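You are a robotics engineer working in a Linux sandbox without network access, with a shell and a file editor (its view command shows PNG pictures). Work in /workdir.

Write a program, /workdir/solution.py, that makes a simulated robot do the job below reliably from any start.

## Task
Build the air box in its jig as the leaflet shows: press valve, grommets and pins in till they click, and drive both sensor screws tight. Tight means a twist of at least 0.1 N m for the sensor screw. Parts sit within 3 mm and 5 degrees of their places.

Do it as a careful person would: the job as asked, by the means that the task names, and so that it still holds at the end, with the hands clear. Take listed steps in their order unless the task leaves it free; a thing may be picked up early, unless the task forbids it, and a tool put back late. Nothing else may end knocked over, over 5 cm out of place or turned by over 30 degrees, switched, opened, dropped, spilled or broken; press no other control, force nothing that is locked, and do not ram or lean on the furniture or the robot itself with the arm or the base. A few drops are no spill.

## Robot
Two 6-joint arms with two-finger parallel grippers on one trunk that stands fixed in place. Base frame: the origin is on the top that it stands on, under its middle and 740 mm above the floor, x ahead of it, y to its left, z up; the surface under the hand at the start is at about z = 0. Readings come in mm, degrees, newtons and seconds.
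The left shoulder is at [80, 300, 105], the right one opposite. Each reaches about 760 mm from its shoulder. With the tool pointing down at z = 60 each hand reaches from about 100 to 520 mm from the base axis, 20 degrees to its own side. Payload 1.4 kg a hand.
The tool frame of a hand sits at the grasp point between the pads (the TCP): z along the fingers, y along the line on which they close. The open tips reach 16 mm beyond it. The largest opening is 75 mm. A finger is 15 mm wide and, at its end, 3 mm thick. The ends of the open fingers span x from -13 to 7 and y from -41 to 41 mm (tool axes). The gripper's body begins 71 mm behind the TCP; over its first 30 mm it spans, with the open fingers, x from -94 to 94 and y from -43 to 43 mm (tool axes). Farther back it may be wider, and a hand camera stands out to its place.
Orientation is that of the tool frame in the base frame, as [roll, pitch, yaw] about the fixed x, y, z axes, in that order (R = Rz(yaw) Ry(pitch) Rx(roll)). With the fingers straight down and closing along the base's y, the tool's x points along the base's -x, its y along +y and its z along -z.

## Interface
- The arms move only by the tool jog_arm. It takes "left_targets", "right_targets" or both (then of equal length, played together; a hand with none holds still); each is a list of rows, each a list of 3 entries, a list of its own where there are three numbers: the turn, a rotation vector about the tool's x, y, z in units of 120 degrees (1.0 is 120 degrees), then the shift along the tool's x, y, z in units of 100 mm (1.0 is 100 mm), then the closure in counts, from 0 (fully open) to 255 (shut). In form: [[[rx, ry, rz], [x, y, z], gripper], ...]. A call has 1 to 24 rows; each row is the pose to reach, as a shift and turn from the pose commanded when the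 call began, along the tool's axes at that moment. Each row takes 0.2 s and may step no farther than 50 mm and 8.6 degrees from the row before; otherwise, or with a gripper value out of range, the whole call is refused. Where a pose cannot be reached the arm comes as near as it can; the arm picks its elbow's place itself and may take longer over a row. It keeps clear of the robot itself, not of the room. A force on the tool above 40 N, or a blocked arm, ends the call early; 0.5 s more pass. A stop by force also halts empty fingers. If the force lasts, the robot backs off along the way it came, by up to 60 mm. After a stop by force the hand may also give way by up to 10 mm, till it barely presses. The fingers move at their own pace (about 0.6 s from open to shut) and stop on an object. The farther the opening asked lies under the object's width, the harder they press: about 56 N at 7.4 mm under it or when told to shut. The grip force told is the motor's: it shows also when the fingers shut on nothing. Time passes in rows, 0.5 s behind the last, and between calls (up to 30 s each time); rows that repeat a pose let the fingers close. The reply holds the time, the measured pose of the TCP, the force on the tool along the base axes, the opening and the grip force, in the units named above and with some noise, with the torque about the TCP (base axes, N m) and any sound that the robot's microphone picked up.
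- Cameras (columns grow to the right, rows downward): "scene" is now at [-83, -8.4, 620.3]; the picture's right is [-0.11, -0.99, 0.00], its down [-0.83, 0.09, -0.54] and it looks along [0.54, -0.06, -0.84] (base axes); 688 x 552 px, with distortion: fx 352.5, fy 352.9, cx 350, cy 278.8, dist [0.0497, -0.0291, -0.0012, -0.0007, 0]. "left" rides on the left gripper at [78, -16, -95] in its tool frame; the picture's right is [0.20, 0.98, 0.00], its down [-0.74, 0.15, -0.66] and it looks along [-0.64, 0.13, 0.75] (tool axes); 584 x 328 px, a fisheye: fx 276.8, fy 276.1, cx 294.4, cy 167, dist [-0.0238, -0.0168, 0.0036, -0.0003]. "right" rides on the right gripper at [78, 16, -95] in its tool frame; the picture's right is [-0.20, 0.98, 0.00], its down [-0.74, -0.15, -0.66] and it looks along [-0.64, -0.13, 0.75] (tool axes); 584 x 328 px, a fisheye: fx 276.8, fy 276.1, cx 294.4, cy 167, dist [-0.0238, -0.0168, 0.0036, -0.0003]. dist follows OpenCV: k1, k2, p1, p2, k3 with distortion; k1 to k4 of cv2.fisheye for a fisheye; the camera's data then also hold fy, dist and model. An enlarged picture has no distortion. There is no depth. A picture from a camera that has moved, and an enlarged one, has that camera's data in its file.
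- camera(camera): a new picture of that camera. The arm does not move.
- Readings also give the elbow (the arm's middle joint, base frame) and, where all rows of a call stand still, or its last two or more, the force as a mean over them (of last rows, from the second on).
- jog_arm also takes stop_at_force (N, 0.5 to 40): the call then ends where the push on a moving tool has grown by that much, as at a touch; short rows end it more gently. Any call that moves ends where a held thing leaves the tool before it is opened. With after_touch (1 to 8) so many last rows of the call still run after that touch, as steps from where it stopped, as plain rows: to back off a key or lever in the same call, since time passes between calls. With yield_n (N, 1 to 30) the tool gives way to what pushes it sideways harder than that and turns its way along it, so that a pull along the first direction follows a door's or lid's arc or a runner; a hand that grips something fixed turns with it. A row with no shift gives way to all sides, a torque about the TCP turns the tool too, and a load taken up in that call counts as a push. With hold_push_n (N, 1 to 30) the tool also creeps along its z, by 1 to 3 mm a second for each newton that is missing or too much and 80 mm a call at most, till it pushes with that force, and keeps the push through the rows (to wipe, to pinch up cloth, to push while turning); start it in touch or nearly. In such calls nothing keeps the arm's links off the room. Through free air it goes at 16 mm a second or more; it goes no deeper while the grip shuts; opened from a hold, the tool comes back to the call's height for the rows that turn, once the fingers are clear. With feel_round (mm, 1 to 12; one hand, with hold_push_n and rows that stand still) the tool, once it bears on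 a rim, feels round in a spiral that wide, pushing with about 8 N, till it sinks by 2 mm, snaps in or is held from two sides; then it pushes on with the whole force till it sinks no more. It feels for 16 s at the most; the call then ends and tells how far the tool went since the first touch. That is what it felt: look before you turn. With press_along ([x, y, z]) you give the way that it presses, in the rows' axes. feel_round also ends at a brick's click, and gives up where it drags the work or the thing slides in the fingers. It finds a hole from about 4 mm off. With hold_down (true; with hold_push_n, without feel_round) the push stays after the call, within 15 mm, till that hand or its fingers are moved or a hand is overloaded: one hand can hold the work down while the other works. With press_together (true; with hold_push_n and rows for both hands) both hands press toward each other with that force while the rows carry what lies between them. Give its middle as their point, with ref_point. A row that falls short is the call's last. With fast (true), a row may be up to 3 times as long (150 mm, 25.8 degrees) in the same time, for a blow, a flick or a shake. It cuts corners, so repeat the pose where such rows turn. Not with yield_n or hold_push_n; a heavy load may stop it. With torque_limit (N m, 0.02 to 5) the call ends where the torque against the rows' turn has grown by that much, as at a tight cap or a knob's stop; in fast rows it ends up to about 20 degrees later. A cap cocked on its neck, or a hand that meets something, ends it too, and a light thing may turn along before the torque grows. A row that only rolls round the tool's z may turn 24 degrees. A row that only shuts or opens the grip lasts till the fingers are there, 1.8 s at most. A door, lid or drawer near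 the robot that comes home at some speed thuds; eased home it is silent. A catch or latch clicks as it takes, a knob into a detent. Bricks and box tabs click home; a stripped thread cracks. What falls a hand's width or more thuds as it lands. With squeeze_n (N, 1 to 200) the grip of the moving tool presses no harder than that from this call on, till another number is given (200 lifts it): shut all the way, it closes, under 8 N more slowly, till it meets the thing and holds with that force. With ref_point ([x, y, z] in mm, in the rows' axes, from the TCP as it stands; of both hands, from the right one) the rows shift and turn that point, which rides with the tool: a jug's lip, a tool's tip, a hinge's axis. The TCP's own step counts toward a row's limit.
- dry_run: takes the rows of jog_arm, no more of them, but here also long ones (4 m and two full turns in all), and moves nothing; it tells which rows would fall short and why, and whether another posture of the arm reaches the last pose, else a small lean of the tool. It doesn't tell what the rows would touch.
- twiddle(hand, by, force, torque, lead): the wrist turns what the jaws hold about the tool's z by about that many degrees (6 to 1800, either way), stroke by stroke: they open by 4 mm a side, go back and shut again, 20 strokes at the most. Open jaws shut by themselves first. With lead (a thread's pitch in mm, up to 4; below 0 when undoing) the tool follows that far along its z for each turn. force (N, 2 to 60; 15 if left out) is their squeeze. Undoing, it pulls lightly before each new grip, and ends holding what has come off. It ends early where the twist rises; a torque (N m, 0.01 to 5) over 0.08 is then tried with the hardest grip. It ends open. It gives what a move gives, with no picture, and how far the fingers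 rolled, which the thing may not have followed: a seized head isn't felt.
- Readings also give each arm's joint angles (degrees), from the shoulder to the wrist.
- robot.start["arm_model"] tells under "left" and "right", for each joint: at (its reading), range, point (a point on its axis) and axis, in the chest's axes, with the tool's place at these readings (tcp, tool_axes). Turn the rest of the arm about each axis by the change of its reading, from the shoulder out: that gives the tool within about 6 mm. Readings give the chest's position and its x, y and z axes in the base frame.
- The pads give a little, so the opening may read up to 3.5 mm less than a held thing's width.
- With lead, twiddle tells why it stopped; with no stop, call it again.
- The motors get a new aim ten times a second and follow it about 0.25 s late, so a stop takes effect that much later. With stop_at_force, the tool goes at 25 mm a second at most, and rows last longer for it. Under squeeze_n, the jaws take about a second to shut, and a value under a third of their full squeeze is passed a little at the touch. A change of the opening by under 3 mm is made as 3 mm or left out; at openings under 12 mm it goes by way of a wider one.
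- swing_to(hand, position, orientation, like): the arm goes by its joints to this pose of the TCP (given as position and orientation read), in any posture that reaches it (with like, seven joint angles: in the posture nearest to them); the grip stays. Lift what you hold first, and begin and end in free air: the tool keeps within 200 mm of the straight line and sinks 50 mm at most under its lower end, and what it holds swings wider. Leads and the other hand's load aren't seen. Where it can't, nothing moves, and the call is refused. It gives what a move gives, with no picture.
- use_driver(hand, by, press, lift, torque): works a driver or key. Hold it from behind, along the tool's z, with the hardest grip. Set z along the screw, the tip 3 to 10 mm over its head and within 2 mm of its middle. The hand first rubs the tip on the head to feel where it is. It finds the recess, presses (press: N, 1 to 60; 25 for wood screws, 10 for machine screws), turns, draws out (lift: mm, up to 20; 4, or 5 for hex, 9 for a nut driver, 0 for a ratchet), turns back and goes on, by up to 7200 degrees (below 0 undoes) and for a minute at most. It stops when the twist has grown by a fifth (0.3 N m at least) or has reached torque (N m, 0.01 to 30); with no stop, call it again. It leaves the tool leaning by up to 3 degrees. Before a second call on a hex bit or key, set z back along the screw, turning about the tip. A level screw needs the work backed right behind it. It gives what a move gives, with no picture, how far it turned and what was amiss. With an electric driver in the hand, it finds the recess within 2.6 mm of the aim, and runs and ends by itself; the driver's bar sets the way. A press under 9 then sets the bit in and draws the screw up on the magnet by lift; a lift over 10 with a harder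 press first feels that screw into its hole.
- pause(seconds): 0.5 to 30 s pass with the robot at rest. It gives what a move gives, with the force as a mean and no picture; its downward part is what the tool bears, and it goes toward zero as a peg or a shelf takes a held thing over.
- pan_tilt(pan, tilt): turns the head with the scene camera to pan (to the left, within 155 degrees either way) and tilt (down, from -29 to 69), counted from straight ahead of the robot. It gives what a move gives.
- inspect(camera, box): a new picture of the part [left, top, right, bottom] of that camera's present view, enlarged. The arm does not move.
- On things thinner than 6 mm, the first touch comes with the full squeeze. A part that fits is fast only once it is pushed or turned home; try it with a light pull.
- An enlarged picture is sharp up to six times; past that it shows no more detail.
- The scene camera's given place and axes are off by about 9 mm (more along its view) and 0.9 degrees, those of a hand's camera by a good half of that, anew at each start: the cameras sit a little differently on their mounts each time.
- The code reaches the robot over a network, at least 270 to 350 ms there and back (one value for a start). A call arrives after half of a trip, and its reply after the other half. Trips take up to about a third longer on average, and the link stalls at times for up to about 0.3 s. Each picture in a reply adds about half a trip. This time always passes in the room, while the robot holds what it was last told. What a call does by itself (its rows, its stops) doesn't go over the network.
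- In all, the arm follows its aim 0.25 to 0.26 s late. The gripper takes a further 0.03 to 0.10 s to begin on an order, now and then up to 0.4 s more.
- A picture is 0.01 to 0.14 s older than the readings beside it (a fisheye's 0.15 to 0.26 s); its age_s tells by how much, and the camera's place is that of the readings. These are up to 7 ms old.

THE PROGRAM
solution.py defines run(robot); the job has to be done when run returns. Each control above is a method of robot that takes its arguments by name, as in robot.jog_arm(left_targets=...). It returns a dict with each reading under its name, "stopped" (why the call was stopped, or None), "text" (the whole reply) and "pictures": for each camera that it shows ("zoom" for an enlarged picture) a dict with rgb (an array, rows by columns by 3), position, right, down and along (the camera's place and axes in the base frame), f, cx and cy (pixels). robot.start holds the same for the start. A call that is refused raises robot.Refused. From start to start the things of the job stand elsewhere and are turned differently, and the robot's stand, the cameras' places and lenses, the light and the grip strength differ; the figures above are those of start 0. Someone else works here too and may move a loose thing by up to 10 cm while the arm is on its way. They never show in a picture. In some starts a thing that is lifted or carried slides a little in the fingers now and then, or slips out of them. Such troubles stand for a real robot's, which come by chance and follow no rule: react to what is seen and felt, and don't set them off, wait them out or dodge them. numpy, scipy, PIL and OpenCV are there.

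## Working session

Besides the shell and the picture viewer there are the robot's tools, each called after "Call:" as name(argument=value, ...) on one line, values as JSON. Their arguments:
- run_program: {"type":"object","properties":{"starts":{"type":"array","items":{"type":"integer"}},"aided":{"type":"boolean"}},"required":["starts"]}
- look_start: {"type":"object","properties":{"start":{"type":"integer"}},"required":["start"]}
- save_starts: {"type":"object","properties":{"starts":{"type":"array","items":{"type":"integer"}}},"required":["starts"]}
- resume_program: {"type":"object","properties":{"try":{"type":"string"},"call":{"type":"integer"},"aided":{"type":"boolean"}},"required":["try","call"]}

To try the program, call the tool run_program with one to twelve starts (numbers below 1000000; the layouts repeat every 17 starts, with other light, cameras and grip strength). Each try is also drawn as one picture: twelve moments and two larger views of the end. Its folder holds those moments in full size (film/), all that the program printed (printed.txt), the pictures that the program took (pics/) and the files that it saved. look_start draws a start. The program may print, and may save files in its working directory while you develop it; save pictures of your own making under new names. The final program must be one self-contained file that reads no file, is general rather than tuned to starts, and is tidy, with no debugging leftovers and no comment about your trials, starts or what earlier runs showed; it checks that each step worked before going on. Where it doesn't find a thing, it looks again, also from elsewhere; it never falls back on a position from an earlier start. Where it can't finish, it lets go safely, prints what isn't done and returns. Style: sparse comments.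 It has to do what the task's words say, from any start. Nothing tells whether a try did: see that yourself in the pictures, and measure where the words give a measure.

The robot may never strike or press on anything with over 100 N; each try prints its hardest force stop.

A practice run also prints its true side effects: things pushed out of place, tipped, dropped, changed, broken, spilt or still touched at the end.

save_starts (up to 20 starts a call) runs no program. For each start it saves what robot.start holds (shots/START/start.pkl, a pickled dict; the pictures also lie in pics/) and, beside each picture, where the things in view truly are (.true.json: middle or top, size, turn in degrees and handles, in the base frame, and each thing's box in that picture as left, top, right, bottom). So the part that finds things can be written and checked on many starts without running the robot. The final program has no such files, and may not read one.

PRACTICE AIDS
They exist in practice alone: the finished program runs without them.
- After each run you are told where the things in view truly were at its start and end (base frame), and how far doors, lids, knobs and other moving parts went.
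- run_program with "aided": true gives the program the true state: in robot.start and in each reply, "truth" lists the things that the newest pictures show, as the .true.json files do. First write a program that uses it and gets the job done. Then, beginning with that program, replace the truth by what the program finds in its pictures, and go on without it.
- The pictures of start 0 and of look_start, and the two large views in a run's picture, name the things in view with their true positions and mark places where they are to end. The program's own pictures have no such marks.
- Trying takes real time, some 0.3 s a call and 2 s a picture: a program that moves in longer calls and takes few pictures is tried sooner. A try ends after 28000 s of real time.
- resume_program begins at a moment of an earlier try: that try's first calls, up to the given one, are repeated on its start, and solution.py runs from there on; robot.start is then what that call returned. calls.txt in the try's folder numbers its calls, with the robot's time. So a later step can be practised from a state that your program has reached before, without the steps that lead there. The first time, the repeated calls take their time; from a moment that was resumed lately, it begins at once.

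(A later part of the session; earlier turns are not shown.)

```bash
cd /workdir && ls && wc -l src/*.py dev/*.py
```

```text
dev
lg.sh
mont.py
mos
pics
runs
shots
solution.py
src
start0
tr.py
   100 src/a_geom.py
   141 src/b_shape.py
   152 src/c_models.py
   198 src/d_vision.py
   333 src/e_arm.py
   290 src/f_plan.py
    27 src/g_find.py
   309 src/h_hands.py
    47 src/i_job.py
   118 dev/aid.py
    43 dev/ba.py
    25 dev/ba2.py
    70 dev/ba3.py
    92 dev/base.py
    10 dev/data.py
    13 dev/eng.py
    26 dev/fing.py
    16 dev/fing2.py
    20 dev/kin0.py
    12 dev/kin1.py
    31 dev/kin2.py
    23 dev/lay.py
     8 dev/mm.py
    44 dev/p1.py
    34 dev/p2.py
    15 dev/pl.py
    75 dev/pm.py
    11 dev/rec.py
    22 dev/rect.py
    16 dev/reinit.py
     7 dev/show.py
     9 dev/show2.py
    30 dev/sol_seq.py
    43 dev/sol_x1.py
    33 dev/sol_x2.py
    20 dev/sol_x3.py
    21 dev/sol_x4.py
    39 dev/sol_x5.py
    15 dev/stk.py
    16 dev/t1.py
     3 dev/t2.py
    15 dev/t3.py
    17 dev/t4.py
    13 dev/t5.py
  2602 total
```

```bash
cd /workdir && cat src/a_geom.py src/b_shape.py src/c_models.py
```

```text
"""Builds the compact air box in its jig with two arms. Lengths are in mm, angles in degrees."""
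import itertools
import math
import re

import cv2
import numpy as np
from scipy.spatial import ConvexHull
from scipy.spatial.transform import Rotation

# ---------------------------------------------------------------- geometry

DEG = math.pi / 180
UP = np.array([0., 0., 1.])
norm = np.linalg.norm


def rot(vector):
    return cv2.Rodrigues(np.asarray(vector, float) * DEG)[0]


def rotvec(R):
    return Rotation.from_matrix(R[:3, :3]).as_rotvec() / DEG


def rx(a):
    c, s = math.cos(a * DEG), math.sin(a * DEG)
    return np.array([[1, 0, 0], [0, c, -s], [0, s, c]])


def ry(a):
    c, s = math.cos(a * DEG), math.sin(a * DEG)
    return np.array([[c, 0, s], [0, 1, 0], [-s, 0, c]])


def rz(a):
    c, s = math.cos(a * DEG), math.sin(a * DEG)
    return np.array([[c, -s, 0], [s, c, 0], [0, 0, 1]])


def pose(p=(0, 0, 0), R=None):
    T = np.eye(4)
    T[:3, 3] = p
    if R is not None:
        T[:3, :3] = R
    return T


def inv(T):
    return pose(-T[:3, :3].T @ T[:3, 3], T[:3, :3].T)


def apply(T, points):
    return np.asarray(points, float) @ T[:3, :3].T + T[:3, 3]


def unit(v):
    return v / (norm(v, axis=-1, keepdims=True) + 1e-12)


def wrap(a):
    return (a + 180) % 360 - 180


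def shifted(T, v):
    return pose(T[:3, 3] + v, T[:3, :3])


def raised(T, height):
    return shifted(T, height * UP)


def nudged(T, d):
    """T shifted by d[:3] and turned about its own origin by d[3:], in the outer axes."""
    return pose(T[:3, 3] + d[:3], rot(d[3:]) @ T[:3, :3])


def between(A, B):
    """The nudge that takes A to B."""
    return np.r_[B[:3, 3] - A[:3, 3], rotvec(B[:3, :3] @ A[:3, :3].T)]


def angle(u, v):
    return math.acos(np.clip(unit(u) @ unit(v), -1, 1)) / DEG


def turn_onto(u, v):
    return rot(unit(np.cross(u, v)) * angle(u, v))


def heading(v):
    return math.atan2(v[1], v[0]) / DEG


def spread(sigmas, R=np.eye(3)):
    """Covariance of a nudge from its deviations along and about the axes R."""
    B = np.kron(np.eye(2), R[:3, :3])
    return B @ np.diag(np.square(np.asarray(sigmas, float))) @ B.T


# ---------------------------------------------------------------- shapes


def outline(x0, x1, y0, y1, z, radius=0., pieces=4):
    if not radius:
        return np.array([[x1, y1, z], [x0, y1, z], [x0, y0, z], [x1, y0, z]], float)
    corners = outline(x0 + radius, x1 - radius, y0 + radius, y1 - radius, z)
    turns = (np.arange(4)[:, None] + np.linspace(0, 1, pieces + 1)) * math.pi / 2
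    arcs = np.stack([np.cos(turns), np.sin(turns), 0 * turns], -1)
    return (corners[:, None] + radius * arcs).reshape(-1, 3)


class Shape:
    """Edges to be matched in pictures, and convex solids that hide things and must not be hit."""
    FACES = 14

    def __init__(self, step=1.5):
        self.step = step
        self.points, self.tangents, self.cones, self.planes, self.corners = [], [], [], [], []

    def count(self, length):
        return max(1, round(length / self.step))

    def edge(self, a, b):
        a, b = np.array(a, float), np.array(b, float)
        n = self.count(norm(b - a))
        self.points.append(a + np.outer((np.arange(n) + .5) / n, b - a))
        self.tangents.append(np.tile(unit(b - a), (n, 1)))

    def loop(self, points):
        for a, b in zip(points, np.roll(points, -1, 0)):
            self.edge(a, b)

    def ring(self, centre, radius, R=np.eye(3)):
        n = max(16, self.count(2 * math.pi * radius))
        t = np.arange(n) * 2 * math.pi / n
        self.points.append(centre + radius * np.c_[np.cos(t), np.sin(t), 0 * t] @ R.T)
        self.tangents.append(np.c_[-np.sin(t), np.cos(t), 0 * t] @ R.T)

    def solid(self, low, high):
        """The convex solid between two polygons with matching corners."""
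        corners = np.vstack([low, high])
        normals = [np.cross(p[1] - p[0], p[2] - p[0]) for p in (low, high)]
        normals += list(np.cross(np.roll(high, -1, 0) - low, high - np.roll(low, -1, 0)))
        normals = unit(np.array(normals))
        normals *= np.sign(np.sum(normals * (np.vstack([low[0], high[0], low]) - corners.mean(0)), 1))[:, None]
        planes = np.c_[normals, (corners @ normals.T).max(0)]
        self.planes.append(planes[np.arange(self.FACES) % len(planes)])
        self.corners.append(corners)

    def prism(self, low, high):
        self.solid(low, high)
        self.loop(low)
        self.loop(high)
        for a, b in zip(low, high):
            self.edge(a, b)

    def block(self, x0, x1, y0, y1, z0, z1, radius=0.):
        self.solid(outline(x0, x1, y0, y1, z0, radius, 1), outline(x0, x1, y0, y1, z1, radius, 1))

    def box(self, x0, x1, y0, y1, z0, z1, radius=0.):
        if not radius:
            return self.prism(outline(x0, x1, y0, y1, z0), outline(x0, x1, y0, y1, z1))
        self.block(x0, x1, y0, y1, z0, z1, radius)
        for z in (z0, z1):
            self.loop(outline(x0, x1, y0, y1, z, radius))

    def lathe(self, centre, profile, R=np.eye(3), rings=None):
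        """A round body from (radius, height) pairs; rings lists those of them that show as edges."""
        at = [np.array(centre, float) + R[:, 2] * z for _, z in profile]
        t = np.arange(12) * math.pi / 6
        circle = np.c_[np.cos(t), np.sin(t), 0 * t] @ R.T
        for i, (r, z) in enumerate(profile):
            if rings is None or i in rings:
                self.ring(at[i], r, R)
            if i and abs(z - profile[i - 1][1]) > 1e-6:
                r0, length = profile[i - 1][0], z - profile[i - 1][1]
                self.solid(at[i - 1] + r0 * circle, at[i] + r * circle)
                n = self.count(abs(length))
                for s in (np.arange(n) + .5) / n:
                    self.cones.append([*(at[i - 1] + s * (at[i] - at[i - 1])), *R[:, 2],
                                       r0 + s * (r - r0), (r - r0) / length])

    def done(self):
        self.points = np.vstack(self.points or [np.zeros((0, 3))])
        self.tangents = np.vstack(self.tangents or [np.zeros((0, 3))])
        self.cones = np.array(self.cones).reshape(-1, 8)
        self.planes = np.array(self.planes, np.float32)
        self.balls = np.array([[*c.mean(0), norm(c - c.mean(0), axis=1).max()] for c in self.corners])
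        self.corners = np.vstack(self.corners)
        self.middle = (self.corners.min(0) + self.corners.max(0)) / 2
        self.radius = norm(self.corners - self.middle, axis=1).max()
        return self

    def edges(self, eye):
        """Points and tangents of all edges, with the outlines of round bodies as seen from eye."""
        centre, axis, r, slope = np.split(self.cones, [3, 6, 7], 1)
        along = np.sum((eye - centre) * axis, 1, keepdims=True)
        across = eye - centre - along * axis
        c = np.clip((r + slope * along) / (norm(across, axis=1, keepdims=True) + 1e-9), -1, 1)
        u = unit(across)
        rays = [c * u + side * np.sqrt(1 - c * c) * np.cross(axis, u) for side in (1, -1)]
        return (np.vstack([self.points] + [centre + r * w for w in rays]),
                np.vstack([self.tangents] + [unit(axis + slope * w) for w in rays]))

    def hides(self, eye, points, inset=.12):
        rays = (points - eye).astype(np.float32)
        to = self.balls[:, :3] - eye
        t = np.clip(rays @ to.T / np.sum(rays * rays, 1)[:, None], 0, 1)
        i, j = np.nonzero(norm(t[..., None] * rays[:, None] - to, axis=2) < self.balls[:, 3])
        planes = self.planes[j]
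        rate = np.einsum('nkc,nc->nk', planes[..., :3], rays[i])
        t = (planes[..., 3] - inset - planes[..., :3] @ eye.astype(np.float32)) / np.where(rate == 0, 1e-9, rate)
        enter = np.where(rate < 0, t, 0).max(1, initial=0)
        leave = np.where(rate >= 0, t, 1).min(1, initial=1)
        hidden = np.zeros(len(points), bool)
        hidden[i[enter < leave]] = True
        return hidden

    def distance(self, points, beyond=40.):
        """How far each point is outside the solids, up to beyond; below zero inside."""
        out = np.full(len(points), beyond)
        i, j = np.nonzero(norm(points[:, None] - self.balls[:, :3], axis=2) < self.balls[:, 3] + beyond)
        planes = self.planes[j]
        gaps = np.einsum('nkc,nc->nk', planes[..., :3], points[i]) - planes[..., 3]
        np.minimum.at(out, i, gaps.max(1, initial=-1e9))
        return out


class Thing:
    """A shape at a pose; cov is how far that pose may be off."""

    def __init__(self, shape, T=None, kind=None):
        self.shape, self.T, self.kind = shape, T, kind
        self.cov = self.relief = None

    @property
    def middle(self):
        return apply(self.T, self.shape.middle)


# ---------------------------------------------------------------- the parts

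EARS = [(-124, 0), (124, 38), (124, -38)]
LUGS = list(itertools.product((-60, 60), (-80, 80)))
BOSS = (-40, -14.6)
SCREW_HOLES = [(-53, 0), (-5, 0)]
SOCKET = (-32, 0)
RACK_HOLES = {'grommet': [(-90, 26), (-28, 26), (34, 26)], 'valve': [(90, 26)],
              'pin': [(x, -30) for x in (-75, -25, 25, 75)]}
STAND_HOLES = {'sensor': [(-55, 30)], 'screw': [(-70, -32), (-25, -32)]}
BORES = {'grommet': 10.3, 'valve': 7.3, 'pin': 4.3, 'sensor': 7.3, 'screw': 2.7}


def plate(x, y, top, inset, bolt, holes=()):
    s = Shape(2)
    s.box(-x, x, -y, y, 0, top)
    for a, b in itertools.product((-1, 1), repeat=2):
        s.ring((a * (x - inset), b * (y - inset), top), bolt)
    for kind in holes:
        for hole in holes[kind]:
            s.ring((*hole, top), BORES[kind])
    return s


def jig_shape():
    s = plate(148.6, 88.6, 12, 8.6, 4)
    section = np.array([[0, 12], [12, 12], [12, 28], [4, 28], [0, 23]])
    blocks = [(turn, 61, x, 17) for turn in (0, 180) for x in (-53, 53)] + [(90, 91, 0, 18), (270, 91, 0, 18)]
    for turn, out, x, half in blocks:
        s.prism(*[np.c_[np.full(5, x + end), section + [out, 0]] @ rz(turn).T for end in (-half, half)])
    for ear in EARS:
        s.lathe((*ear, 0), [(13, 12), (13, 54)])
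    return s


def stand_shape():
    s = plate(100, 55, 18, 7, 3, STAND_HOLES)
    s.lathe((60, 0, 0), [(11, 18), (11, 60)])
    return s


def housing_shape():
    s = Shape(2)
    for x, y, z, r in ((98, 67.6, 69.5, 10), (98, 67.6, 51, 10), (95, 64, 69.5, 9), (95, 64, 55.5, 9),
                       (86, 56, 55.5, 6), (86, 56, 4.4, 6), (89.5, 61, 0, 10)):
        s.loop(outline(-x, x, -y, y, z, r))
    for xi, yi, x, y, low, high in ((95, 64, 98, 67.6, 51, 69.5), (86, 56, 89.5, 61, 0, 55.5), (86, 56, 95, 64, 51, 55.5)):
        for a in (-1, 1):
            s.block(*sorted((a * xi, a * x)), 3 - y, y - 3, low, high)
            s.block(3 - x, x - 3, *sorted((a * yi, a * y)), low, high)
    s.block(-86, 86, -56, 56, 0, 4.4)
    for x, y in EARS:
        s.lathe((x, y, 0), [(17, 43), (17, 55)])
        s.ring((x, y, 55), 10)
        s.block(*sorted((.72 * x, .9 * x)), y - 10, y + 10, 43, 54)
    for lug in LUGS:
        s.lathe((*lug, 0), [(11, 58), (11, 70)])
        s.ring((*lug, 70), 4.9)
    s.lathe((*BOSS, 0), [(12, 4.4), (12, 12)])
    s.ring((*BOSS, 12), 7.3)
    s.lathe((0, 0, 29), [(19, 61), (19, 94)], rx(-90))
    s.ring((0, 94, 29), 15.7, rx(-90))
    return s


def filter_shape():
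    s = Shape(2)
    s.box(-93, 93, -63, 63, 32, 38, 8.5)
    s.box(-83.5, 83.5, -52.5, 52.5, 0, 32)
    s.box(-25, 25, -6, 6, 38, 57)
    for a in (-1, 1):
        s.loop(outline(-77.4, 77.4, 5 * a, 50 * a, 38))
    return s


def cover_shape():
    s = Shape(2)
    s.box(-98, 98, -68, 68, 7, 11, 12.5)
    s.block(-93, 93, -63, 63, 0, 7, 8)
    s.solid(outline(-93, 93, -63, 63, 11, 8, 1), outline(-74, 74, -44, 44, 39, 8, 1))
    s.loop(outline(-93, 93, -63, 63, 11, 8))
    for lug in LUGS:
        s.lathe((*lug, 0), [(11, 7), (11, 13)])
        s.ring((*lug, 13), 5.1)
    s.box(-63, 5, -18, 18, 39, 65)
    s.block(5, 28, -18, 18, 39, 56)
    s.loop(outline(SOCKET[0] - 7.5, SOCKET[0] + 7.5, -7.2, 7.2, 65))
    for hole in SCREW_HOLES:
        s.ring((*hole, 65), 2.9)
    s.lathe((54, 0, 0), [(22, 39), (22, 79)])
    s.ring((54, 0, 79), 17.6)
    return s


def sensor_shape():
    s = Shape(.8)
    s.box(-29, 35, -11, 11, 0, 3.4)
    for x, y in SCREW_HOLES:
        s.ring((x - SOCKET[0], y, 3.4), 3.6)
    shoulder, top = outline(-11.6, 11.6, -11, 11, 21.7, 2, 1), outline(-9.6, 9.6, -9, 9, 23.7, .1, 1)
    s.prism(shoulder - [0, 0, 17.3], shoulder)
    s.solid(shoulder, top)
    s.loop(top[::2])
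    s.box(-6.1, 6.1, -23.5, -11, 9, 20.6)
    s.box(-6.9, 6.9, -6, 6, -23.7, 0)
    return s


def turned(profile, rings=None, bore=0):
    s = Shape(.8)
    s.lathe((0, 0, 0), profile, rings=rings)
    if bore:
        s.ring((0, 0, profile[-1][1]), bore)
    return s


def pole_shape():
    s = Shape(20)
    s.lathe((0, 0, 0), [(60, 0), (60, 14), (42, 14), (42, 60), (32, 60), (32, 600)])
    return s


SHAPES = {name: shape.done() for name, shape in dict(
    jig=jig_shape(), rack=plate(115, 55, 18, 7, 3, RACK_HOLES), stand=stand_shape(), pole=pole_shape(),
    housing=housing_shape(), filter=filter_shape(), cover=cover_shape(), sensor=sensor_shape(),
    valve=turned([(7, -8), (7, 0), (11, 0), (11, 8.7), (9.7, 10)], (0, 2, 3, 4)),
    grommet=turned([(8.6, -11), (10, -9.6), (10, 0), (14.5, 0), (14.5, 10), (9, 10), (9, 11.5)], (0, 3, 4, 6), 3.1),
    pin=turned([(2.7, -16), (3.9, -14.8), (3.9, 0), (8, 0), (8, 11.8), (6.8, 13)], (0, 2, 3, 5)),
    screw=turned([(1.9, -14), (2.9, -13), (2.9, 0), (5.4, 0), (5.4, 3), (4.3, 4.1)], (0, 2, 3, 5)),
    driver=turned([(.6, 0), (2.5, 5), (2.5, 40), (12, 40), (17, 56), (17, 86), (10, 95)], (3, 6))).items()}

# ---------------------------------------------------------------- the hand

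# Sections of a finger as (z, back, front, thickness), from its tip up.
FINGER = np.array([[15.5, -4, 6.5, 2.8], [12, -7.5, 6.6, 3.3], [-12.3, -29, 7, 7.3], [-39, -55, 10, 16],
                   [-60, -94, 12, 25]])


def fingers_shape(width):
    s = Shape(1)
    for side in (-1, 1):
        def place(points):
            return (np.array(points, float) + [0, width / 2, 0]) * [1, side, 1]

        sections = [place(outline(back, front, 0, thick, z)) for z, back, front, thick in FINGER]
        for low, high in zip(sections, sections[1:]):
            s.solid(low, high)
        for ends in (((6.6, 2.9, 14), (6.7, 7.25, -12.3)), ((6.5, .8, 15), (6.5, 2.2, 15)),
                     ((5.5, 0, 14.7), (-3.5, 0, 14.2)), ((-6.8, 0, 12.1), (-16.8, 0, 1.5))):
            s.edge(*place(ends))
    s.block(-94, 14, -75, 75, -95, -60)
    return s.done()
```

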